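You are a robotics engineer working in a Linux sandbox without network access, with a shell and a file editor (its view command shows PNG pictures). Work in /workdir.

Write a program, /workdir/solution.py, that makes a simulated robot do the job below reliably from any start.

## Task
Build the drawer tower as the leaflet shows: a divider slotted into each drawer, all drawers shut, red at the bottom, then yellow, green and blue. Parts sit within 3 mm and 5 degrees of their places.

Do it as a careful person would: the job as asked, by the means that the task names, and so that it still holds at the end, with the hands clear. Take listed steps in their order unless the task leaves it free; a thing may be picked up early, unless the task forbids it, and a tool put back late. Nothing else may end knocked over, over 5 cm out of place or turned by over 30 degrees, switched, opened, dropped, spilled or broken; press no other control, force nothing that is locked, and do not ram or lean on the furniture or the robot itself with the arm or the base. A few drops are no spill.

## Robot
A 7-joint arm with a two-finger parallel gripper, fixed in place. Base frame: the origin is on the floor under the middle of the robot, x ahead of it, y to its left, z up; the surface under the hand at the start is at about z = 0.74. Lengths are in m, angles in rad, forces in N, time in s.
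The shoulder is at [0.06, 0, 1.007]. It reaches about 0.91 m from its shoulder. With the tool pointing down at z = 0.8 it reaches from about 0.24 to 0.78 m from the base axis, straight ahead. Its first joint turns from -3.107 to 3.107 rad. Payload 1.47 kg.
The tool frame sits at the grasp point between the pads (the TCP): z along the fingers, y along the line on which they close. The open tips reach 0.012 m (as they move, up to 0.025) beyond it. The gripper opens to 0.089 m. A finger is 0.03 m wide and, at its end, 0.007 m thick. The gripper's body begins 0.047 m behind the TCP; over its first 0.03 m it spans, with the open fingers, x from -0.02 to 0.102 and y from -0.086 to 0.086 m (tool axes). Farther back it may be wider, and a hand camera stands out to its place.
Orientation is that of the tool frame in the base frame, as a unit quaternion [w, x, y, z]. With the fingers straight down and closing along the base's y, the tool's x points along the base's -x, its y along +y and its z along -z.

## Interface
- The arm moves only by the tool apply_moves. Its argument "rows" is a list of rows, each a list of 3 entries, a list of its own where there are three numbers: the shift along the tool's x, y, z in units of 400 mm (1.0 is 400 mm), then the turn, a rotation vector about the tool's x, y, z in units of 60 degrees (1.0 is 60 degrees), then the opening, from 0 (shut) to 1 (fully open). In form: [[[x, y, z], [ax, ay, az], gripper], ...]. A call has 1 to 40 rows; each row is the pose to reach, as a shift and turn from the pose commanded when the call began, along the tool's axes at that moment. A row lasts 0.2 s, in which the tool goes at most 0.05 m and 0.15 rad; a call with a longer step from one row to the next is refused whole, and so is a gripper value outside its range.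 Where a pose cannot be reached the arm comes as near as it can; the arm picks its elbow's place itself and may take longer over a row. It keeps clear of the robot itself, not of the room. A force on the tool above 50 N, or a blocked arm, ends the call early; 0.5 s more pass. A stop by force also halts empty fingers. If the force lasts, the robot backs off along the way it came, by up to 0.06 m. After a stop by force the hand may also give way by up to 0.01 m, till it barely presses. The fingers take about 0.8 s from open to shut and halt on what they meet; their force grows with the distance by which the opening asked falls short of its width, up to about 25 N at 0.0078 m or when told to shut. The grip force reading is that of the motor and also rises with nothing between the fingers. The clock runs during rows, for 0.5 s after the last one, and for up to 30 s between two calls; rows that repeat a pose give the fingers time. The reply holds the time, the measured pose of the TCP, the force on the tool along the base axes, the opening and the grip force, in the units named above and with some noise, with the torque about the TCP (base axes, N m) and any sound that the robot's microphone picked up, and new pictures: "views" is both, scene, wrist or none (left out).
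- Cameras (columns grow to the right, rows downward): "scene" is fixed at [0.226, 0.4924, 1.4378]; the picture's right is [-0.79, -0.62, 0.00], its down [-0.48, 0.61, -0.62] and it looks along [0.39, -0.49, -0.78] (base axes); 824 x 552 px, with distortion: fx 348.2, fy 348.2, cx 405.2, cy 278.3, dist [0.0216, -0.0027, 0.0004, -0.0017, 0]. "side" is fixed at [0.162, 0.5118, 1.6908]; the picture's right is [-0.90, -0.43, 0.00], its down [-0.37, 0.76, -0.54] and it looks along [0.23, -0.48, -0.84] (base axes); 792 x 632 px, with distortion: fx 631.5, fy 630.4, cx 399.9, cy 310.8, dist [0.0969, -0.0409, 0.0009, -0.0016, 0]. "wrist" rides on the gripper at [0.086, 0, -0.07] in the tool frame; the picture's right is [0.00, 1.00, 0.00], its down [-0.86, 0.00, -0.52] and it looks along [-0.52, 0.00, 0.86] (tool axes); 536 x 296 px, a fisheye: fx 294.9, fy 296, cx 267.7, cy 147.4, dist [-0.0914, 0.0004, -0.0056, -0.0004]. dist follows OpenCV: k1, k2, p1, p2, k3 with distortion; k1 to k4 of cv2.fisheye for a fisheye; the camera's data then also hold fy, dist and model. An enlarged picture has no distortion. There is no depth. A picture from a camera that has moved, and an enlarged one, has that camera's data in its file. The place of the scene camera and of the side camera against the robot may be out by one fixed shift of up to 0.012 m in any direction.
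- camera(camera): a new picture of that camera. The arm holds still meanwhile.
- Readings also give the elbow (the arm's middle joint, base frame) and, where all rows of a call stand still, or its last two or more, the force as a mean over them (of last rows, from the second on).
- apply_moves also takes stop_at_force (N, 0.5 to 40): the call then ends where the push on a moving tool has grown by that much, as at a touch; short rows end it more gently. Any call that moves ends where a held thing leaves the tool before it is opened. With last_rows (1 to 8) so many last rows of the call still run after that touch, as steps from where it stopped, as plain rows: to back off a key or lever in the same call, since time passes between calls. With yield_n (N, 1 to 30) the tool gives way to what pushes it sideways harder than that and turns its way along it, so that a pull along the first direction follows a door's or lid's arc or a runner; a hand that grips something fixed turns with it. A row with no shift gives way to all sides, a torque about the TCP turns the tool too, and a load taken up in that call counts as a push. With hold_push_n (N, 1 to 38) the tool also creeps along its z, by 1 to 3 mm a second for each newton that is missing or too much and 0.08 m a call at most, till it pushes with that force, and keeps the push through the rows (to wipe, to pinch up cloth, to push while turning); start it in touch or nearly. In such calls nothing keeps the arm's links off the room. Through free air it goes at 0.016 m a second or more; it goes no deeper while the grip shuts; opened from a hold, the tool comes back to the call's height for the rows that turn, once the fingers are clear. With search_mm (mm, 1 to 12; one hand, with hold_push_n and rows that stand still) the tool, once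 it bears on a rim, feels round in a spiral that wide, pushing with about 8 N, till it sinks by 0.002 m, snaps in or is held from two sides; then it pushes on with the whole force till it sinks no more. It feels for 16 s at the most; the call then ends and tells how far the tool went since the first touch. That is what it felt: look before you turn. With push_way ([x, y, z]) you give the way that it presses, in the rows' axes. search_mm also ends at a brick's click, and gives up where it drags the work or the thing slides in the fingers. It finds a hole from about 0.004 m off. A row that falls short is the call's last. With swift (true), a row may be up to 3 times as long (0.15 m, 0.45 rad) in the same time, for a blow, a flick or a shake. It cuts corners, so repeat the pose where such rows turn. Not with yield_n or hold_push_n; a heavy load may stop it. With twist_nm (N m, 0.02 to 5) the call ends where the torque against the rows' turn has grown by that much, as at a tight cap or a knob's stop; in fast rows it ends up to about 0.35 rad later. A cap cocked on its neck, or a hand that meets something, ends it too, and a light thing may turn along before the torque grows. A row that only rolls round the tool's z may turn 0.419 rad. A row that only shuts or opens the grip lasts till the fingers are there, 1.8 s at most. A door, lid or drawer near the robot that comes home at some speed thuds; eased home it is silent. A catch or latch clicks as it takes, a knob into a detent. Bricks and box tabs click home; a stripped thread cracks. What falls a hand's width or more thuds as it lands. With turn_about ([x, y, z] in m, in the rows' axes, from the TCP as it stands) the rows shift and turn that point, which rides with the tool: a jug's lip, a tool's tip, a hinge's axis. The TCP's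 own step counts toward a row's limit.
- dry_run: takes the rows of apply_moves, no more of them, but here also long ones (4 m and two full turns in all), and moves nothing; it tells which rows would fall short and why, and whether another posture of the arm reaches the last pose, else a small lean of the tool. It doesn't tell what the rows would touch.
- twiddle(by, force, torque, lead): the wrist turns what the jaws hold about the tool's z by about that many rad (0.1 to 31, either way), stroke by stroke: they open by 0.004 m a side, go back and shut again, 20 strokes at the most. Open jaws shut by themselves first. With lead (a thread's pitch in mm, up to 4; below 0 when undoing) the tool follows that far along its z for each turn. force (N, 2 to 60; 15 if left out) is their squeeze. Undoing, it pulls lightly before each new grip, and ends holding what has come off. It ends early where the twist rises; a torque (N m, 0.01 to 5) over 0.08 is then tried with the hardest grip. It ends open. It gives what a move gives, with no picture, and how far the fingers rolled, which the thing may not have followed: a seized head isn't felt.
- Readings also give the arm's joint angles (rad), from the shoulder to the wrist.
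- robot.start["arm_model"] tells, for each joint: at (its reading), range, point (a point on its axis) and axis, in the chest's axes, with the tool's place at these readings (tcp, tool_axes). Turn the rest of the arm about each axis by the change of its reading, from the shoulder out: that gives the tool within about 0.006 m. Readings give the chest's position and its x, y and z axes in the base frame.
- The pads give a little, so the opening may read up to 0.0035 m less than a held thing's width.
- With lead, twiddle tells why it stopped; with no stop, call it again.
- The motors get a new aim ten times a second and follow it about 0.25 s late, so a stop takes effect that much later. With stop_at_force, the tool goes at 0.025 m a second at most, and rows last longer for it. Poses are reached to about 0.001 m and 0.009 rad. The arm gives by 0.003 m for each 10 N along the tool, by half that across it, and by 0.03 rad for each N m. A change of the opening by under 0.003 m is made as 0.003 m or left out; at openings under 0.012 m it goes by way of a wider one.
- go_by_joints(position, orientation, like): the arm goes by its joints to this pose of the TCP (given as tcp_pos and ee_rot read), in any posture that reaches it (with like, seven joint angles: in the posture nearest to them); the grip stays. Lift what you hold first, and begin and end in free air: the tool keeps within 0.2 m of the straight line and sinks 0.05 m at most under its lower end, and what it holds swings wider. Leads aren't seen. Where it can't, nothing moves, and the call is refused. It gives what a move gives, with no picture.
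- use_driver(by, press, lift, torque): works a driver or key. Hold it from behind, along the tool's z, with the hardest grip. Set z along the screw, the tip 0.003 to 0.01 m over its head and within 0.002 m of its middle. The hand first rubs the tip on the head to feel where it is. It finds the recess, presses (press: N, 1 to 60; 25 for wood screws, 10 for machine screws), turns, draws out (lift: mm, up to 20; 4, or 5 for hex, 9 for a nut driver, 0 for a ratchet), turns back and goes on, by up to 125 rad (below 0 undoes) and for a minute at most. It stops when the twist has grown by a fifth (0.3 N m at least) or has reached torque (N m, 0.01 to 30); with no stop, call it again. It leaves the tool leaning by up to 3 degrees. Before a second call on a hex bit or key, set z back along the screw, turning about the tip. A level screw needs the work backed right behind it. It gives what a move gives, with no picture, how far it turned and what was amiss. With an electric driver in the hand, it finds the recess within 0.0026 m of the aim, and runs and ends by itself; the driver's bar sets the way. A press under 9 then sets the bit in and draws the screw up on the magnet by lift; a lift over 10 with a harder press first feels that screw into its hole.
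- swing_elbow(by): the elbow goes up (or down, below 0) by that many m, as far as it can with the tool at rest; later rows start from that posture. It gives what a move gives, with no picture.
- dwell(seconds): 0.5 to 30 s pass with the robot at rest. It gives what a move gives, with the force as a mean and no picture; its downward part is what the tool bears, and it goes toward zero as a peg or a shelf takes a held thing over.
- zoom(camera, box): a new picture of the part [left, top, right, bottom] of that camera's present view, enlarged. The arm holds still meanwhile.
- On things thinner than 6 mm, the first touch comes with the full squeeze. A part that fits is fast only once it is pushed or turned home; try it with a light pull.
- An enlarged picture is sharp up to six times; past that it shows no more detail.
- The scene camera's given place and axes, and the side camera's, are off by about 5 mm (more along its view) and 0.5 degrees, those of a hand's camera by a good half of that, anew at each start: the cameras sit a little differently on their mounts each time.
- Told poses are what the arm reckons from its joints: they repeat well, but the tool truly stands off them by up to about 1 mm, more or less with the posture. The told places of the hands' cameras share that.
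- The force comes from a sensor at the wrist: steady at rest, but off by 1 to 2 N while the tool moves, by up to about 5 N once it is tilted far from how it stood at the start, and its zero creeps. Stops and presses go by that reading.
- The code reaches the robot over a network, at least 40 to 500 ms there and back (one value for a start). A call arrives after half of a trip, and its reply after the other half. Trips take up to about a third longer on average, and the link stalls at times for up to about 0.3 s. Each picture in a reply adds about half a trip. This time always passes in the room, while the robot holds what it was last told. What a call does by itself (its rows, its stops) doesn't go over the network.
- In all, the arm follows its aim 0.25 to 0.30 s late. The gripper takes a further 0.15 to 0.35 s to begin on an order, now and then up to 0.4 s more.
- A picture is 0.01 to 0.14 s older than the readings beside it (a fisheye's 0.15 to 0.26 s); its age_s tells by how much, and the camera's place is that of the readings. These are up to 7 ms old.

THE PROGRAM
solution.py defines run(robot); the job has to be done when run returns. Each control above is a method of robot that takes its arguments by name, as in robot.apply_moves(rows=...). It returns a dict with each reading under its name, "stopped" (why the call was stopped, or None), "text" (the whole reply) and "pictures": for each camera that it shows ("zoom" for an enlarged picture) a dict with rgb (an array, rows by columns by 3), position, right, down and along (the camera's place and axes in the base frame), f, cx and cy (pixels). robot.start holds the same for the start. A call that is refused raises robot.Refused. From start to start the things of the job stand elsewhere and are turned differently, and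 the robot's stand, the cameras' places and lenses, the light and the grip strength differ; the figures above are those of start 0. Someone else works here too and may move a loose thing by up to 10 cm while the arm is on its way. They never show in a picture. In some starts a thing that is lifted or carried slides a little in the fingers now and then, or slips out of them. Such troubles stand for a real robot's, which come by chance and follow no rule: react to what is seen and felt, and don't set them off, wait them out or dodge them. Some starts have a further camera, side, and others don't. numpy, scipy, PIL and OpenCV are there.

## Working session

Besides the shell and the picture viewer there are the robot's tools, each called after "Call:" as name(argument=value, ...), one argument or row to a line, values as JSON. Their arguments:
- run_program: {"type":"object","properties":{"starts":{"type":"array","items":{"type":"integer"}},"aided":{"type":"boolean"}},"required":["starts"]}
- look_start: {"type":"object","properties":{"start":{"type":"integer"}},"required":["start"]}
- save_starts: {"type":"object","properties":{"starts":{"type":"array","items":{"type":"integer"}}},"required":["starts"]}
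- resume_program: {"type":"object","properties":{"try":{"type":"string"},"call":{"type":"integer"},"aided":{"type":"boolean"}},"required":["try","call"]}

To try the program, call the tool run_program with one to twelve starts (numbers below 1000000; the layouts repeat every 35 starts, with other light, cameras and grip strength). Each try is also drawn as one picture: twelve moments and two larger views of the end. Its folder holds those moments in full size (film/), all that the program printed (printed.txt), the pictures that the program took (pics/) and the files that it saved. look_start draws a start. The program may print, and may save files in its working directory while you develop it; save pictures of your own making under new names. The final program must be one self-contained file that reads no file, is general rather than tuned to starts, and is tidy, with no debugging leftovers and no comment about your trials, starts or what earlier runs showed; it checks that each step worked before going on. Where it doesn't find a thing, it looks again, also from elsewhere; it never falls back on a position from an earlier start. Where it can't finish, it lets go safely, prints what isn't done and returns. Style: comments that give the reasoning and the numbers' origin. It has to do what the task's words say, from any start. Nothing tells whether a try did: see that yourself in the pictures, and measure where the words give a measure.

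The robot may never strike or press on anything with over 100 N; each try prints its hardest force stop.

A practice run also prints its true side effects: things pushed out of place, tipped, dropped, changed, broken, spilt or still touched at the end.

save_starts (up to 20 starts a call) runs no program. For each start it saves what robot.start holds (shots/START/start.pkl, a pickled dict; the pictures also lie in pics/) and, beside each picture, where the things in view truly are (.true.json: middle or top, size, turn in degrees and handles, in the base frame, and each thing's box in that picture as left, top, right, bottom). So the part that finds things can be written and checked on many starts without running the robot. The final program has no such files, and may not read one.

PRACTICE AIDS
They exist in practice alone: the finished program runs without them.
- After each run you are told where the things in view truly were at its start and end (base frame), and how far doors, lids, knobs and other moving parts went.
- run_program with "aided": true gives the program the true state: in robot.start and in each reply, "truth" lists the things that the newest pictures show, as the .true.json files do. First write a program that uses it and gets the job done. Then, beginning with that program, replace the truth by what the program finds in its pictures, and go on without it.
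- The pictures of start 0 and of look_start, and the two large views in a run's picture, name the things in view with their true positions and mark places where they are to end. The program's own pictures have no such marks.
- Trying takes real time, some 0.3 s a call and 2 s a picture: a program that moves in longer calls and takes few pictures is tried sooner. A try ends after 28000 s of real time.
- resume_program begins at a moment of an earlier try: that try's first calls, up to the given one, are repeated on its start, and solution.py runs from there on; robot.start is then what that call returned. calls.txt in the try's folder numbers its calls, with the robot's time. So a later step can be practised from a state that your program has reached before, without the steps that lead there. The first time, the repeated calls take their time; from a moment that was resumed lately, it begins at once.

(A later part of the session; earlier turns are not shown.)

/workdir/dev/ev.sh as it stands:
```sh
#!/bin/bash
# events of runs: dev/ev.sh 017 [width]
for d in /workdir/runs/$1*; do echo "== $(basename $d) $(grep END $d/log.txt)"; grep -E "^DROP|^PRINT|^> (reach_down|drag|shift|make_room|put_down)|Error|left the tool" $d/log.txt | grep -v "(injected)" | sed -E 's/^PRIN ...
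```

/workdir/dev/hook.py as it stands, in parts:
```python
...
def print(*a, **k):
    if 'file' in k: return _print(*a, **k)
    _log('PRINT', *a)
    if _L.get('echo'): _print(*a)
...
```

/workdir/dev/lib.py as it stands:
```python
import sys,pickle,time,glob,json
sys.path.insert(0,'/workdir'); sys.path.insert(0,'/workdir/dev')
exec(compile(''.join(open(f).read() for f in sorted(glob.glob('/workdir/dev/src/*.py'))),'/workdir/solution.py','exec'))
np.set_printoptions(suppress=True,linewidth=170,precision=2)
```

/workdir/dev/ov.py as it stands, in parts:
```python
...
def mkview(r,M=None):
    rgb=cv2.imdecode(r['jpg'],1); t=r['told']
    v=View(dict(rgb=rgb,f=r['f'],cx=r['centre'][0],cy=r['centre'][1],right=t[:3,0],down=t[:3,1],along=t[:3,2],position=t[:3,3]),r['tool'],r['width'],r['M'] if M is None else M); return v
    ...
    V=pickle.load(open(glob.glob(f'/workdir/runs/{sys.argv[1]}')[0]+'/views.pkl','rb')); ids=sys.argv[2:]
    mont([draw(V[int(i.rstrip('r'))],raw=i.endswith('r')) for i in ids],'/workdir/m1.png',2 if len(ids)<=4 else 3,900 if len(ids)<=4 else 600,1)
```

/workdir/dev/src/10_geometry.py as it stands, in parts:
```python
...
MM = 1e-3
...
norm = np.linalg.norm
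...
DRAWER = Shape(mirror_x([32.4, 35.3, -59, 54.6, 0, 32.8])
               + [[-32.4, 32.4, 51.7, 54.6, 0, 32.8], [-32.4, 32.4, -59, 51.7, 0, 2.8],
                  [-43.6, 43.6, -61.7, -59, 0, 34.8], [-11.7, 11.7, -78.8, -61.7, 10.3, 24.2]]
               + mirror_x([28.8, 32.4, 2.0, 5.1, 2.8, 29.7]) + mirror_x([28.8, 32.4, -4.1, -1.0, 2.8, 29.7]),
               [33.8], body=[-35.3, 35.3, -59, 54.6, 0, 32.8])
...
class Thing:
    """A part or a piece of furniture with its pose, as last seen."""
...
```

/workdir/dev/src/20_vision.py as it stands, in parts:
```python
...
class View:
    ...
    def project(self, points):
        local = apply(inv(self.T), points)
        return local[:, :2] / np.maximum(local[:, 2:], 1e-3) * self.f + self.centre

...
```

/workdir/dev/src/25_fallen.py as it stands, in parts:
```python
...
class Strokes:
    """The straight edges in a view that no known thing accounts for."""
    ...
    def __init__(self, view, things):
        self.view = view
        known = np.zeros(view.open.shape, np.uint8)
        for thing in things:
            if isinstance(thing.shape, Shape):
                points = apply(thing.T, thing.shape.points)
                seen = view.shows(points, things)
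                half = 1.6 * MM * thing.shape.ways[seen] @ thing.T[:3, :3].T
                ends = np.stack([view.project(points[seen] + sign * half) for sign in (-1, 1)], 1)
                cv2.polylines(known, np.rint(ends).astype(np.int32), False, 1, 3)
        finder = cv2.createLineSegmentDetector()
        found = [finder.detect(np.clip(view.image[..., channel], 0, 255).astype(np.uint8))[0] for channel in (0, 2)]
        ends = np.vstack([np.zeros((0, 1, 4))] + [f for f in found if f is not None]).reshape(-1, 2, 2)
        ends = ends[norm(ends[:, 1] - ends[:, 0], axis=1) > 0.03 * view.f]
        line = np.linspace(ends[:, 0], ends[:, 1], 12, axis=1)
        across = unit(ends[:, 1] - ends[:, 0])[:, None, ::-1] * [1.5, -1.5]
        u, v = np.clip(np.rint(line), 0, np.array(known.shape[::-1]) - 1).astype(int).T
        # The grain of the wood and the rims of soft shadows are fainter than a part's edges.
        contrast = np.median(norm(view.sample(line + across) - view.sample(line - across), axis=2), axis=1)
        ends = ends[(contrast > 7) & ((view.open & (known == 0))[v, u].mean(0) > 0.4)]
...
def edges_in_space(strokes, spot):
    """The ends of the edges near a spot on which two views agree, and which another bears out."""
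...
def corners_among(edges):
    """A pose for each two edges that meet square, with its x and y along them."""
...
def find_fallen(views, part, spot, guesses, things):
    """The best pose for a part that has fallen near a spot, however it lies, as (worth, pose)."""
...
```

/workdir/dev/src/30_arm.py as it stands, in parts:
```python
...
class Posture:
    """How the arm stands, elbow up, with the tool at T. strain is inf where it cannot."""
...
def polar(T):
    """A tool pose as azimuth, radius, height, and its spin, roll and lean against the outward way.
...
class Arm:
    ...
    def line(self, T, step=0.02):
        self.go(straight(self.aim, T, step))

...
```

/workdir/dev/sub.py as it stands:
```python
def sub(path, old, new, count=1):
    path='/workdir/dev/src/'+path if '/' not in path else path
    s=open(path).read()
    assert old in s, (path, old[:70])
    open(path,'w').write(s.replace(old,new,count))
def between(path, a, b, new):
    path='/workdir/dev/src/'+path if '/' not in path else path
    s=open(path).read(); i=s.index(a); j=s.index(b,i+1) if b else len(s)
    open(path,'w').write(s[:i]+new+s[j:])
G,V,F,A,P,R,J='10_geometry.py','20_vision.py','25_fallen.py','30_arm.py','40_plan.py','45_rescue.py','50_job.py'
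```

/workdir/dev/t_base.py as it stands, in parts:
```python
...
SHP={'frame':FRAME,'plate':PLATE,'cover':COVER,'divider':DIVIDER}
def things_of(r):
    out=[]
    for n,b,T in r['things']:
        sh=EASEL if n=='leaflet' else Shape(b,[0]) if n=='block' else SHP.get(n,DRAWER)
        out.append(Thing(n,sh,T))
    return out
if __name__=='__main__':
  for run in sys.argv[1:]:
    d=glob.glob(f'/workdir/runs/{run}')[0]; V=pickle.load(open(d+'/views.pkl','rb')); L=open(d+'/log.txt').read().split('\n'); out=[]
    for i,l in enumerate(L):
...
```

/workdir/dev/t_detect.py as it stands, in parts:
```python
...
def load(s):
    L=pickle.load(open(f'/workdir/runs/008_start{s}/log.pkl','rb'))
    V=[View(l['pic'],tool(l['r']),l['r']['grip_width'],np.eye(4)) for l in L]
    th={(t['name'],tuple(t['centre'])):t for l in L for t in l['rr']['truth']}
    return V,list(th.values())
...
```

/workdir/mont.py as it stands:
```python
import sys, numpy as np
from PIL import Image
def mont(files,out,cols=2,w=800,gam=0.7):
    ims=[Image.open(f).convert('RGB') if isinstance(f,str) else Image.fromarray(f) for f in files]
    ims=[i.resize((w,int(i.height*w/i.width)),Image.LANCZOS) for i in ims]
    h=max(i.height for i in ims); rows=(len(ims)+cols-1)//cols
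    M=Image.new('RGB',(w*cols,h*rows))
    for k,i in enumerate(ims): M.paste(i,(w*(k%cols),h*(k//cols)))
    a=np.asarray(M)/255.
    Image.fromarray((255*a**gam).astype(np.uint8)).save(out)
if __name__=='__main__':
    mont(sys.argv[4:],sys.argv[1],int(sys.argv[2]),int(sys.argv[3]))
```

Call:
run_program(
  starts=[2,4,6,8],
  aided=true,
)

```text
start 2: the program ran to its end; ended at 712 s after 294 calls; force stops 0; side effects: none; picture: runs/019_start2/film.png
truly, at the start (base frame, m): weighted foot plate middle [0.705, -0.071, 0.749], turned -116.0 degrees; tier frame middle [0.478, 0.067, 0.763], turned -58.0 degrees; red stacking drawer middle [0.712, -0.38, 0.757], turned 164.0 degrees; black divider middle [0.474, -0.455, 0.758], turned -90.0 degrees; tier frame middle [0.678, 0.07, 0.763], turned -95.0 degrees; yellow stacking drawer middle [0.504, -0.185, 0.757], turned -108.0 degrees; black divider middle [0.51, -0.455, 0.758], turned -90.0 degrees; tier frame middle [0.546, 0.299, 0.763], turned -92.0 degrees; green stacking drawer middle [0.714, -0.219, 0.757], turned -98.0 degrees; black divider middle [0.546, -0.455, 0.758], turned -90.0 degrees; tier frame middle [0.733, 0.212, 0.763], turned 93.0 degrees; blue stacking drawer middle [0.527, -0.321, 0.757], turned -79.0 degrees; black divider middle [0.582, -0.455, 0.758], turned -90.0 degrees; tower top cover middle [0.732, -0.553, 0.754], turned 125.0 degrees
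truly, at the end (base frame, m): weighted foot plate middle [0.705, -0.071, 0.749], turned -116.0 degrees; tier frame middle [0.478, 0.067, 0.763], turned -58.0 degrees; red stacking drawer middle [0.693, -0.065, 0.772], turned -116.0 degrees; black divider middle [0.474, -0.455, 0.758], turned -90.0 degrees; tier frame middle [0.705, -0.071, 0.775], turned -116.0 degrees; yellow stacking drawer middle [0.504, -0.185, 0.757], turned -108.0 degrees; black divider middle [0.51, -0.455, 0.758], turned -90.0 degrees; tier frame middle [0.546, 0.299, 0.763], turned -92.0 degrees; green stacking drawer middle [0.714, -0.219, 0.757], turned -98.0 degrees; black divider middle [0.697, -0.139, 0.741], turned -25.0 degrees; tier frame middle [0.733, 0.212, 0.763], turned 93.0 degrees; blue stacking drawer middle [0.527, -0.321, 0.757], turned -79.0 degrees; black divider middle [0.582, -0.455, 0.758], turned -90.0 degrees; tower top cover middle [0.732, -0.553, 0.754], turned 125.0 degrees
truly, parts that move: door lever turns from 0 (shut) to 40 (open) degrees: -0 at the start, -0 to -0 on the way, -0 at the end

start 4: the program ran to its end; ended at 776 s after 331 calls; force stops 0; side effects: none; picture: runs/019_start4/film.png
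truly, at the start (base frame, m): weighted foot plate middle [0.737, 0.08, 0.749], turned -85.0 degrees; tier frame middle [0.547, 0.1, 0.763], turned -20.0 degrees; red stacking drawer middle [0.852, -0.196, 0.757], turned -84.0 degrees; black divider middle [0.504, -0.345, 0.758], turned -80.0 degrees; tier frame middle [0.703, 0.222, 0.763], turned -101.0 degrees; yellow stacking drawer middle [0.607, -0.054, 0.757], turned 87.0 degrees; black divider middle [0.539, -0.338, 0.758], turned -80.0 degrees; tier frame middle [0.563, 0.371, 0.763], turned 135.0 degrees; green stacking drawer middle [0.771, -0.061, 0.757], turned 102.0 degrees; black divider middle [0.575, -0.332, 0.758], turned -80.0 degrees; tier frame middle [0.713, 0.471, 0.763], turned -179.0 degrees; blue stacking drawer middle [0.637, -0.201, 0.757], turned -109.0 degrees; black divider middle [0.61, -0.326, 0.758], turned -80.0 degrees; tower top cover middle [0.832, -0.406, 0.754], turned -90.0 degrees
truly, at the end (base frame, m): weighted foot plate middle [0.737, 0.08, 0.749], turned -85.0 degrees; tier frame middle [0.738, 0.08, 0.775], turned -85.0 degrees; red stacking drawer middle [0.725, 0.08, 0.772], turned -85.0 degrees; black divider middle [0.504, -0.345, 0.758], turned -80.0 degrees; tier frame middle [0.703, 0.222, 0.763], turned -101.0 degrees; yellow stacking drawer middle [0.607, -0.054, 0.757], turned 87.0 degrees; black divider middle [0.54, -0.338, 0.758], turned -80.0 degrees; tier frame middle [0.563, 0.371, 0.763], turned 135.0 degrees; green stacking drawer middle [0.771, -0.061, 0.757], turned 102.0 degrees; black divider middle [0.575, -0.332, 0.758], turned -80.0 degrees; tier frame middle [0.713, 0.471, 0.763], turned -179.0 degrees; blue stacking drawer middle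 [0.637, -0.201, 0.757], turned -109.0 degrees; black divider middle [0.59, 0.072, 0.754], turned -180.0 degrees; tower top cover middle [0.832, -0.406, 0.754], turned -90.0 degrees
truly, parts that move: door lever turns from 0 (shut) to 40 (open) degrees: -0 at the start, -0 to -0 on the way, -0 at the end

start 6: the program ran to its end; ended at 1241 s after 477 calls; force stops 0; side effects: none; picture: runs/019_start6/film.png
truly, at the start (base frame, m): weighted foot plate middle [0.639, -0.017, 0.749], turned 63.0 degrees; tier frame middle [0.471, 0.061, 0.763], turned -104.0 degrees; red stacking drawer middle [0.627, -0.286, 0.757], turned -82.0 degrees; black divider middle [0.426, -0.432, 0.758], turned -73.0 degrees; tier frame middle [0.652, 0.14, 0.763], turned 7.0 degrees; yellow stacking drawer middle [0.461, -0.112, 0.757], turned -102.0 degrees; black divider middle [0.461, -0.422, 0.758], turned -73.0 degrees; tier frame middle [0.475, 0.325, 0.763], turned 96.0 degrees; green stacking drawer middle [0.656, -0.16, 0.757], turned -83.0 degrees; black divider middle [0.495, -0.411, 0.758], turned -73.0 degrees; tier frame middle [0.663, 0.328, 0.763], turned 155.0 degrees; blue stacking drawer middle [0.45, -0.237, 0.757], turned 90.0 degrees; black divider middle [0.53, -0.401, 0.758], turned -73.0 degrees; tower top cover middle [0.716, -0.444, 0.754], turned 141.0 degrees; divider block middle [0.478, -0.417, 0.746], turned -73.0 degrees
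truly, at the end (base frame, m): weighted foot plate middle [0.639, -0.017, 0.749], turned 63.0 degrees; tier frame middle [0.639, -0.017, 0.775], turned -117.0 degrees; red stacking drawer middle [0.628, -0.011, 0.772], turned -117.0 degrees; black divider middle [0.426, -0.432, 0.758], turned -73.0 degrees; tier frame middle [0.652, 0.14, 0.763], turned 7.0 degrees; yellow stacking drawer middle [0.461, -0.112, 0.757], turned -102.0 degrees; black divider middle [0.461, -0.422, 0.758], turned -73.0 degrees; tier frame middle [0.475, 0.325, 0.763], turned 96.0 degrees; green stacking drawer middle [0.655, -0.161, 0.757], turned -83.0 degrees; black divider middle [0.495, -0.411, 0.758], turned -73.0 degrees; tier frame middle [0.663, 0.328, 0.763], turned 155.0 degrees; blue stacking drawer middle [0.45, -0.237, 0.757], turned 90.0 degrees; black divider middle [0.641, -0.163, 0.744], turned 142.0 degrees; tower top cover middle [0.716, -0.444, 0.754], turned 141.0 degrees
truly, parts that move: door lever turns from 0 (shut) to 40 (open) degrees: -0 at the start, -0 to -0 on the way, -0 at the end

start 8: the program ran to its end; ended at 1027 s after 425 calls; force stops 0; side effects: none; picture: runs/019_start8/film.png
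truly, at the start (base frame, m): weighted foot plate middle [0.589, -0.034, 0.749], turned 79.0 degrees; tier frame middle [0.62, 0.139, 0.763], turned 46.0 degrees; red stacking drawer middle [0.779, -0.339, 0.757], turned -40.0 degrees; black divider middle [0.5, -0.446, 0.758], turned -94.0 degrees; tier frame middle [0.791, 0.037, 0.763], turned 88.0 degrees; yellow stacking drawer middle [0.544, -0.165, 0.757], turned -82.0 degrees; black divider middle [0.536, -0.448, 0.758], turned -94.0 degrees; tier frame middle [0.538, 0.378, 0.763], turned -86.0 degrees; green stacking drawer middle [0.749, -0.185, 0.757], turned -93.0 degrees; black divider middle [0.572, -0.451, 0.758], turned -94.0 degrees; tier frame middle [0.707, 0.324, 0.763], turned 56.0 degrees; blue stacking drawer middle [0.587, -0.292, 0.757], turned -92.0 degrees; black divider middle [0.608, -0.453, 0.758], turned -94.0 degrees; tower top cover middle [0.724, -0.532, 0.754], turned -57.0 degrees; divider block middle [0.554, -0.45, 0.746], turned -94.0 degrees
truly, at the end (base frame, m): weighted foot plate middle [0.589, -0.034, 0.749], turned 79.0 degrees; tier frame middle [0.589, -0.034, 0.775], turned -101.0 degrees; red stacking drawer middle [0.577, -0.031, 0.772], turned -101.0 degrees; black divider middle [0.59, -0.033, 0.772], turned -102.0 degrees; tier frame middle [0.791, 0.037, 0.763], turned 88.0 degrees; yellow stacking drawer middle [0.576, -0.032, 0.812], turned -101.0 degrees; black divider middle [0.528, -0.456, 0.754], turned -101.0 degrees; tier frame middle [0.59, -0.034, 0.815], turned -101.0 degrees; green stacking drawer middle [0.749, -0.185, 0.757], turned -93.0 degrees; black divider middle [0.572, -0.451, 0.758], turned -94.0 degrees; tier frame middle [0.707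, 0.324, 0.763], turned 56.0 degrees; blue stacking drawer middle [0.587, -0.292, 0.757], turned -92.0 degrees; black divider middle [0.608, -0.453, 0.758], turned -94.0 degrees; tower top cover middle [0.724, -0.532, 0.754], turned -57.0 degrees
truly, parts that move: door lever turns from 0 (shut) to 40 (open) degrees: -0 at the start, -0 to -0 on the way, -0 at the end; door turns from 0 (shut) to 100 (open) degrees: 0 at the start, 0 to 0 on the way, 0 at the end
```

```bash
cd /workdir; dev/ev.sh 019
```

```text
== 019_start2 END 3 clock 711.6 cpu 181
[shift];
DROP divider in travel at [703.6 -69.1 859.9];f w 0.54 tilt 1.52 [ 688. -133.  742.];off 2;[reach_down];
NATURAL t=356;Setback: a move ended early: stopped in row 3: the held thing left the tool.;f w 0.59 tilt 1.47 [ 691. -134.  742.];off 2;[reach_down];
NATURAL t=478;Setback: a move ended early: stopped in row 3: the held thing left the tool.;f w 0.59 tilt 1.45 [ 693. -135.  743.];off 2;[reach_down];
NATURAL t=594;Setback: a move ended early: stopped in row 3: the held thing left the tool.;f w 0.55 tilt 1.54 [ 695. -136.  742.];off 3;[reach_down];
NATURAL t=704;Setback: a move ended early: stopped in row 3: the held thing left the tool.;Not built in: divider, frame, yellow drawer, divider, frame, green drawer, divider, frame, blue drawer, divide;
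== 019_start4 END 3 clock 775.8 cpu 121

NATURAL t=179;Setback: a move ended early: stopped in row 8: the held thing left the tool.;found red drawer w 0.54 tilt 0.01 [ 852. -194.  757.];off 2;
DROP divider in travel at [725.5 -65.4 859.3];f w 0.66 tilt 1.50 [ 709. -149.  742.];off 2;[reach_down];f w 0.75 tilt 1.56 [590.  50. 742.];off 1;[reach_down];Setback: the arm falls short of its aim.;Setback: the arm falls short of its aim.;Setback: the arm falls short of its aim.;Setback: the arm falls short of its aim.;Setback: the arm falls short of its aim.;Not built in: divider, frame, yellow drawer, divider, frame, green drawer, divider, frame, blue drawer, divide;
== 019_start6 END 3 clock 1241.0 cpu 280

DROP divider in travel at [ 637.8 -100.6  859.3];f w 0.10 tilt 1.51 [ 530. -107.  741.];off 125;f w 0.27 tilt 0.18 [685. -57. 778.];off 118;f w 0.21 tilt 1.25 [613.  15. 752.];off 180;f w 0.12 tilt 1.56 [516. -86. 741.];off 147;f w -0.05 tilt 1.52 [ 514. -207.  766.];off 137;Setback: the fallen divider is not to be seen.;f w 0.32 tilt 0.48 [604. -51. 751.];off 118;f w 0.29 tilt 0.24 [686. -58. 778.];off 118;f w 0.18 tilt 0.73 [652. -51. 768.];off 114;f w 0.12 tilt 1.53 [ 484. -205.  741.];off 164;f w 0.02 tilt 1.42 [ 499. -232.  751.];off 159;[drag];Setback: no way to take the fallen divider.;f w 0.18 tilt 0.57 [606. -45. 743.];off 123;f w 0.22 tilt 1.12 [641. -63. 775.];off 104;f w 0.31 tilt 1.14 [621.  -9. 751.];off 154;f w 0.18 tilt 1.51 [356. -73. 770.];off 301;f w 0.25 tilt 1.53 [647. -78. 783.];off 93;[drag];Setback: no way to take the fallen divider.;f w 0.27 tilt 1.19 [621.  -9. 752.];off 155;f w 0.26 tilt 1.55 [661. -18. 854.];off 182;f w 0.25 tilt 1.14 [622.  -9. 751.];off 154;f w 0.17 tilt 1.14 [616.  -7. 751.];off 157;f w -0.52 tilt 1.14 [622. -10. 752.];off 154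;Setback: the fallen divider is not to be seen.;f w 0.06 tilt 1.47 [ 530. -106.  741.];off 125;f w 0.25 tilt 0.13 [675.  19. 778.];off 187;f w 0.25 tilt 1.14 [622.  -9. 752.];off 154;f w 0.20 tilt 1.14 [617.  -8. 751.];off 157;f w 0.29 tilt 1.23 [ 641. -161.  746.];off 3;[reach_down];
NATURAL t=1232;Setback: the fingers did not close on the fallen divider.;Not built in: divider, frame, yellow drawer, divider, frame, green drawer, divider, frame, blue drawer, divide;
== 019_start8 END 6 clock 1027.3 cpu 193
[shift];
DROP divider in travel at [588.6 -34.1 857.1];f w 0.53 tilt 0.02 [589. -34. 772.];off 1;
DROP divider in travel at [ 536.4 -449.   924.1];f w 0.60 tilt 1.55 [ 523. -452.  754.];off 0;[reach_down];
NATURAL t=674;Setback: a move ended early: stopped in row 3: the held thing left the tool.;f w 0.65 tilt 1.55 [ 526. -453.  754.];off 0;[reach_down];
NATURAL t=787;Setback: a move ended early: stopped in row 3: the held thing left the tool.;f w 0.65 tilt 1.54 [ 526. -453.  754.];off 1;[reach_down];Setback: the fingers did not close on the fallen divider.;f w 0.57 tilt 1.47 [ 529. -454.  754.];off 0;[reach_down];
NATURAL t=1014;Setback: a move ended early: stopped in row 3: the held thing left the tool.;Not built in: divider, frame, green drawer, divider, frame, blue drawer, divider, cover.;
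```

```bash
cd /workdir; f(){ sed -E "s/\('grip', array//; s/j3 .* j7 [-0-9.]+//; s/: the force.*//" | cut -c1-150; }; grep -m1 -A11 "> reach_down" runs/019_start2/log.txt | f;  grep -m1 -A10 "> reach_down" runs/019_start8/log.txt | f; grep -m1 -B12 "falls short" runs/019_start4/log.txt | cut -c1-170
```

```text
> reach_down divider  ([ 0.1, 16.4,  2.7]), 0.0) cpu 90
  t=339 grip/_gi n=2 z=1.0594 err [ 0.  -0.1 -0.4  2.4 -0.4  6.2] F [-0.1, 0.5, 0.2] w 0.0709   
  t=348 go/travel n=35 z=0.7973 err [ 0.6  1.1 -0.2  3.4  2.1  0.4] F [0.1, 0.2, 0.4] w 0.0709   
    fit v[53] reach_down divider m=0.00 seen=0.00 f=869 d [ 0.  0.  0.  0. -0.  0.]
  t=350 go/line n=2 z=0.7973 err [ 0.6  1.1 -0.2  3.4  2.1  0.4] F [0.1, 0.2, 0.5] w 0.0709   
  t=353 feel/reach_down n=11 z=0.7584 err [ 0.7 -0.   2.5  1.7  1.1  0.4] F [-0.3, 0.1, 1.1] w 0.0709  stopped in row 11
  t=354 reach_down/w n=1 z=0.7585 err [ 0.   0.  -0.3  1.7  1.1  0.4] F [-0.1, 0.1, 1.0] w 0.0709   
  t=355 grip/_gi n=2 z=0.7627 err [ 0.4  0.3  3.9 -0.2 -7.2  0.4] F [-0.6, 0.3, 5.5] w 0.0601   
  t=356 go/line n=9 z=0.7832 err [ -0.8   0.7 -52.6   3.4   2.1   0.4] F [0.2, 0.7, 0.1] w 0.0587  stopped in row 3: the held thing left the tool; the
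PRINT Setback: a move ended early: stopped in row 3: the held thing left the tool.
> regroup cpu 90
  t=358 go/line n=8 z=0.8433 err [0.  0.2 0.1 1.7 1.1 0.4] F [0.0, 0.3, 0.5] w 0.0587   
> reach_down divider  ([ 0.1, 22. , 14.5]), 0.0) cpu 120
  t=656 grip/_gi n=2 z=1.0605 err [ 0.4 -0.3  0.4 -4.6 -0.6 -2.4] F [0.6, 0.2, -1.0] w 0.0347   
  t=665 go/travel n=35 z=0.8173 err [ 0.6 -1.   1.4 -1.3  1.6 -1. ] F [0.2, -0.2, -0.1] w 0.0347   
    fit v[95] reach_down divider m=0.77 seen=0.58 f=1066 d [ 0.3  0.  -0.4  0.   2.4  0.1]
  t=666 go/line n=2 z=0.8172 err [ 0.3 -0.6  1.3 -1.3  1.6 -3.3] F [0.1, 0.3, 0.0] w 0.0347   
  t=670 feel/reach_down n=11 z=0.7773 err [ 0.8  0.2  3.9 -1.3  1.6 -3.3] F [0.2, 0.1, 0.7] w 0.0347  stopped in row 11
  t=671 reach_down/w n=1 z=0.7774 err [ 0.   0.1  0.6 -1.3  1.6 -3.3] F [0.1, 0.0, 0.4] w 0.0347   
  t=672 grip/_gi n=2 z=0.7795 err [ 0.5 -0.8  2.7 -4.7 -3.8 -0.5] F [0.0, 0.3, 3.8] w 0.0261   
  t=674 go/line n=9 z=0.8014 err [ -0.5  -0.2 -52.4  -2.8   0.3  -0.5] F [0.1, -0.1, -0.4] w 0.0242  stopped in row 3: the held thing left the tool; t
PRINT Setback: a move ended early: stopped in row 3: the held thing left the tool.
> regroup cpu 121
  t=588 go/travel n=3 z=0.9295 err [ -2.5  -0.7  -0.5   2.1 -13.3   1.1] F [-0.4, 0.4, 0.1] w 0.0884 j3 0.73 j6 -1.64 j7 -2.26  
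  t=589 go/travel n=2 z=0.9290 err [-0.5  0.5 -0.5 -0.6 -1.9  2.5] F [-0.4, 0.4, 0.0] w 0.0884 j3 0.74 j6 -1.59 j7 -2.22  
  t=590 go/travel n=2 z=0.9306 err [ -1.9   0.    0.6   1.5 -15.2   5.5] F [-0.3, 0.3, 0.0] w 0.0884 j3 0.75 j6 -1.63 j7 -2.25  
  t=591 swing j3 0.75 -> 0.75 [-0.2 -0.5 -0.2] 
  t=595 go/travel n=18 z=0.9297 err [  -2.5  -11.6   -0.3    8.6  -18.2 -462.1] F [-0.1, 0.4, -0.2] w 0.0884 j3 1.16 j6 -1.63 j7 -3.07  
  t=596 swing j3 1.16 -> 1.15 [ 0.  -0.3 -0.4] 
  t=597 go/travel n=3 z=0.9294 err [  -2.5  -11.9   -0.6    8.6  -18.2 -462.1] F [-0.1, 0.4, -0.2] w 0.0884 j3 1.15 j6 -1.63 j7 -3.07  
  t=599 go/travel n=5 z=0.9293 err [  -7.    -9.6   -0.1    8.   -15.3 -462.9] F [-0.4, 0.7, -0.1] w 0.0884 j3 1.16 j6 -1.55 j7 -2.54  
  t=602 go/travel n=17 z=0.9289 err [  -5.6   -9.3   -1.1    8.6  -18.2 -400.5] F [-0.3, 0.2, 0.1] w 0.0884 j3 1.25 j6 -1.64 j7 -3.07  
  t=603 swing j3 1.25 -> 1.25 [0.  0.1 0. ] 
  t=604 go/travel n=3 z=0.9289 err [  -5.6   -9.2   -1.1    8.6  -18.2 -400.5] F [-0.4, 0.4, -0.1] w 0.0884 j3 1.25 j6 -1.64 j7 -3.07  
  t=606 go/travel n=5 z=0.9270 err [  -8.9   -6.3   -1.9    5.8  -23.8 -394.5] F [-0.3, 0.3, 0.2] w 0.0884 j3 1.26 j6 -1.56 j7 -2.59  
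PRINT Setback: the arm falls short of its aim.
```

```bash
cd /workdir; grep -m1 -B7 -A9 "j6 -" runs/019_start4/log.txt | sed -E "s/\('grip', array//; s/err.*F \[[^]]*\]//; s/: the force.*//" | cut -c1-130; cd dev; python3 - <<'E'
from t_base import *
V=pickle.load(open('/workdir/runs/019_start4/views.pkl','rb'))
for r in V:
    if r['by'] in('reach_down',) or r['load'] and r['load'][0]=='divider': p=Posture(r['tool']); print(r['id'],r['by'],polar(r['tool']),'bend %.2f roll %.2f'%(p.bend,p.roll))
V=pickle.load(open('/workdir/runs/019_start6/views.pkl','rb')); print([r['id'] for r in V if 'search' in r])
E
```

```text
  t=512 go/travel n=18 z=0.9302  w 0.0887 j3 0.10 j6 1.07 j7 -0.70  
  t=517 go/travel n=18 z=0.9296  w 0.0887 j3 0.26 j6 1.03 j7 -2.11  
PRINT found divider w 0.75 m 0.78 n 0.87 s 0.73 c 0.03 k 2.0 tilt 1.56 [590.  50. 742.]
PRINT off 1
> stand_up divider  cpu 115
> reach_down divider  ([-0. , 22. , 29.3]), 0.0) cpu 116
  t=525 grip/_gi n=2 z=0.9295  w 0.07 j3 0.26 j6 1.03 j7 -2.11  
  t=534 go/travel n=37 z=0.8034  w 0.07 j3 0.62 j6 -1.51 j7 -0.57  
  t=536 swing j3 0.62 -> 0.10 [0.3 1.  0. ] 
    fit v[70] reach_down divider m=0.83 seen=0.67 f=952 d [ 0.3  0.   0.   0.  -2.2  0. ]
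  t=537 go/line n=2 z=0.8032  w 0.07 j3 0.10 j6 -1.19 j7 -0.63  
  t=540 feel/reach_down n=11 z=0.7627  w 0.07 j3 0.10 j6 -1.17 j7 -0.57 stopped in row 11
  t=541 reach_down/w n=1 z=0.7627  w 0.07 j3 0.10 j6 -1.17 j7 -0.57  
  t=543 grip/_gi n=2 z=0.7636  w 0.0632 j3 0.10 j6 -1.18 j7 -0.58  
  t=546 go/line n=9 z=0.8390  w 0.0632 j3 0.13 j6 -1.22 j7 -0.69  
  t=551 go/travel n=24 z=0.8478  w 0.0632 j3 1.09 j6 -1.22 j7 -1.41  
  t=553 swing j3 1.09 -> 0.80 [0.2 0.  0.2] 
50 measure_load [-0.53  0.64  0.86  2.28  0.   -0.  ] bend 1.08 roll -2.28
65 reach_down [-0.22  0.67  0.8  -2.1  -0.   -0.  ] bend 1.02 roll 2.09
70 reach_down [ 0.12  0.53  0.8  -1.16  0.    1.  ] bend 1.06 roll 2.49
71 measure_load [ 0.09  0.53  0.85 -1.66  0.01 -0.56] bend 1.00 roll 1.03
[34, 38, 42, 46, 50, 64, 68, 72, 76, 80, 94, 98, 102, 106, 110, 124, 128, 132, 136, 140, 154, 158, 162, 166, 170]
```

```bash
cd /workdir/dev; sed -i 's/900 if len(ids)<=4 else 600/560 if len(ids)<=4 else 480/' ov.py; python3 ov.py 019_start6 34r 35r 36r 37r 50r 52r
```

```text
(no output)
```

View /workdir/m1.png

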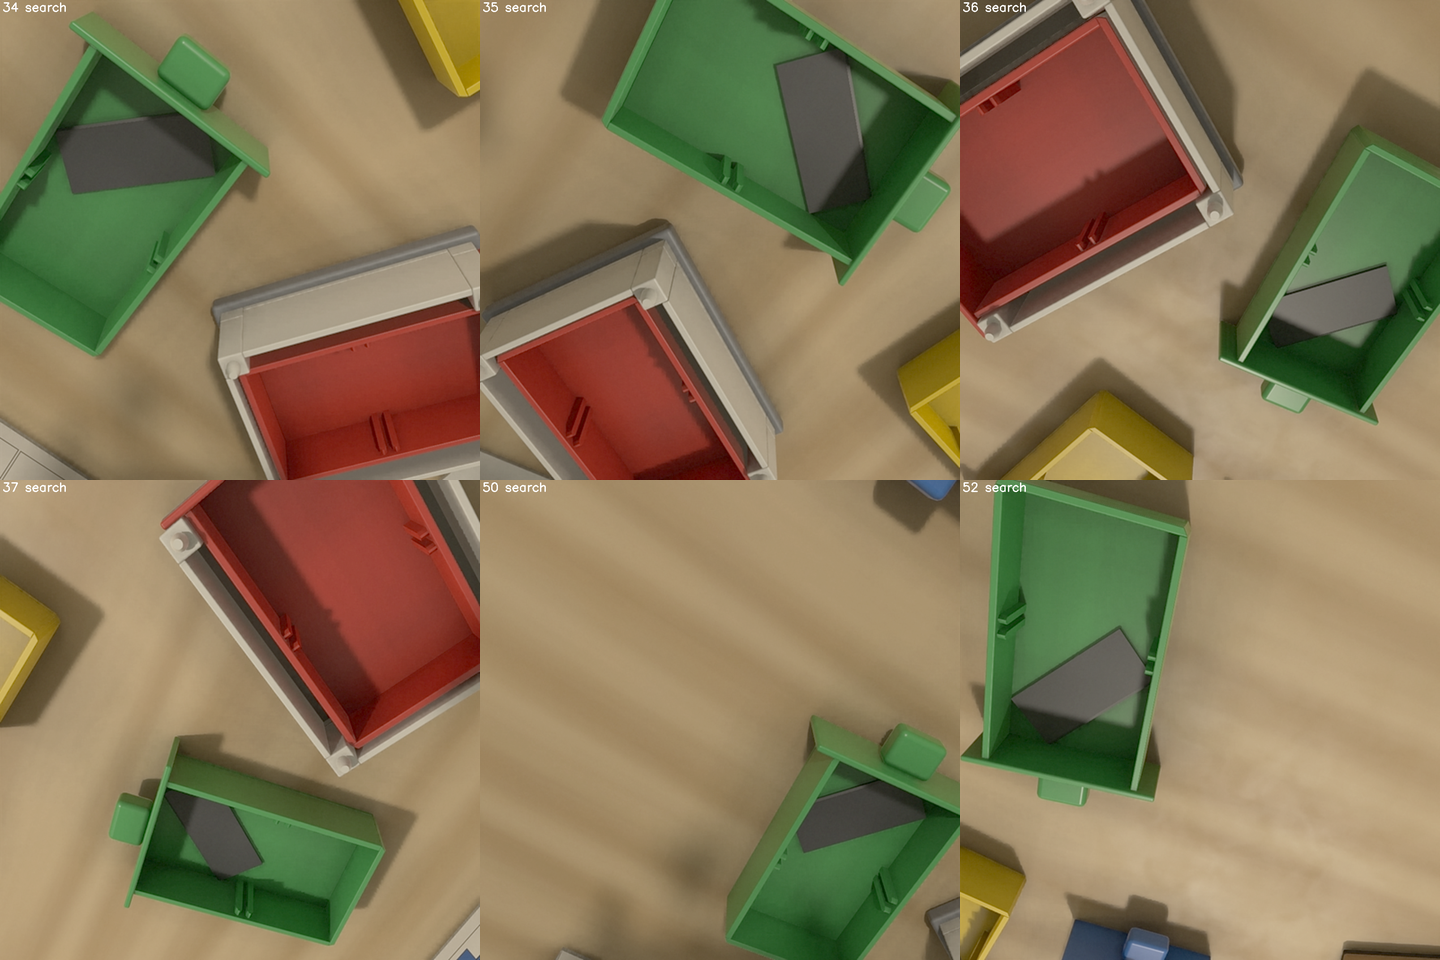

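```bash
cd /workdir/dev; cat > t_fall.py <<'E'
from t_base import *
if __name__=='__main__':
  for arg in sys.argv[1:]:
    run,*ids=arg.split(':'); V=pickle.load(open(glob.glob(f'/workdir/runs/{run}')[0]+'/views.pkl','rb'))
    for r in V:
        s=r.get('search')
        if not s or ids and str(r['id']) not in ids: continue
        views=[mkview(V[i]) for i in s['ids']]; th=things_of(r); sh=SHP.get(s['name'],DRAWER); t0=time.time()
        st=[Strokes(v,th) for v in views]; E=edges_in_space(st,s['spot'])
        print(run,r['id'],[len(x.rays) for x in st],len(E),len(list(corners_among(E))),end=' ',flush=True); find_fallen(views,Thing(s['name'],sh,None),s['spot'],s['guesses'],th)
E
export OMP_NUM_THREADS=1; python3 t_fall.py 019_start6:34:50; sed -i 's/for channel in (0, 2)\]/for channel in range(3)]/' src/25_fallen.py; python3 t_fall.py 019_start6:34:50:64:94:124:170
```

```text
019_start6 34 [70, 60, 64, 45] 80 37 found divider w 0.10 m 0.42 n 0.64 s 0.48 c 0.56 k 2.2 tilt 1.51 [ 530. -107.  741.]
019_start6 50 [21, 46, 56, 57] 80 10 found divider w -0.05 m 0.29 n 0.24 s 0.36 c 0.44 k 2.0 tilt 1.52 [ 514. -207.  766.]
019_start6 34 [109, 82, 92, 70] 80 47 found divider w 0.55 m 0.59 n 0.69 s 0.60 c 0.03 k 2.0 tilt 1.56 [ 642. -161.  744.]
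019_start6 50 [34, 67, 85, 87] 80 13 found divider w 0.56 m 0.67 n 0.67 s 0.57 c 0.03 k 2.0 tilt 1.56 [ 641. -160.  744.]
019_start6 64 [64, 84, 83, 81] 80 56 found divider w 0.53 m 0.62 n 0.63 s 0.60 c 0.03 k 2.0 tilt 1.56 [ 641. -160.  744.]
019_start6 94 [67, 63, 75, 70] 80 62 found divider w 0.19 m 0.75 n 0.58 s 0.18 c 0.02 k 9.7 tilt 0.57 [606. -45. 743.]
019_start6 124 [43, 47, 60, 60] 80 31 found divider w 0.27 m 0.37 n 0.71 s 0.21 c 0.13 k 2.5 tilt 1.19 [621.  -9. 752.]
019_start6 170 [48, 78, 99, 81] 80 39 found divider w 0.58 m 0.66 n 0.71 s 0.59 c 0.03 k 2.0 tilt 1.56 [ 641. -160.  744.]
```

```bash
cd /workdir/dev; cat > /tmp/e.py <<'E'
import sys; sys.path.insert(0,'/workdir/dev')
from sub import *
sub(F,"cv2.polylines(known, np.rint(ends).astype(np.int32), False, 1, 3)","""width = 2 * MM * view.f / norm(thing.middle - view.eye)
                cv2.polylines(known, np.rint(ends).astype(np.int32), False, 1, int(width) + 1)""")
E
python3 /tmp/e.py; export OMP_NUM_THREADS=1; python3 t_fall.py 019_start6:34:50:64:94:124; cat > t_str.py <<'E'
from t_base import *
run,i=sys.argv[1].split(':'); V=pickle.load(open(glob.glob(f'/workdir/runs/{run}')[0]+'/views.pkl','rb')); r=V[int(i)]; s=r['search']
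views=[mkview(V[i]) for i in s['ids']]; th=things_of(r); st=[Strokes(v,th) for v in views]; E=edges_in_space(st,s['spot']); ims=[]
for x,v in zip(st,views):
    im=(255*(v.rgb/255.)**.6).astype(np.uint8).copy()
    for a in x.rays: cv2.line(im,*[tuple(map(int,p)) for p in v.project(v.eye+a)],(255,255,0),2)
    for e in E: cv2.line(im,*[tuple(map(int,p)) for p in v.project(e)],(255,0,255),1)
    ims.append(im)
mont(ims,'/workdir/m1.png',2,600,1); print(im.shape)
E
python3 t_str.py 019_start6:94
```

```text
019_start6 34 [62, 72, 74, 62] 80 61 found divider w 0.55 m 0.59 n 0.69 s 0.60 c 0.03 k 2.0 tilt 1.56 [ 642. -161.  744.]
019_start6 50 [31, 64, 79, 86] 80 11 found divider w 0.56 m 0.67 n 0.67 s 0.57 c 0.03 k 2.0 tilt 1.56 [ 641. -160.  744.]
019_start6 64 [48, 75, 63, 64] 80 46 found divider w 0.53 m 0.62 n 0.63 s 0.60 c 0.03 k 2.0 tilt 1.56 [ 641. -160.  744.]
019_start6 94 [50, 56, 49, 60] 80 57 found divider w 0.10 m 0.34 n 0.64 s 0.47 c 0.51 k 2.0 tilt 1.56 [517. -86. 740.]
019_start6 124 [29, 36, 45, 49] 80 36 found divider w 0.27 m 0.37 n 0.71 s 0.21 c 0.13 k 2.5 tilt 1.19 [621.  -9. 752.]
(536, 536, 3)
```

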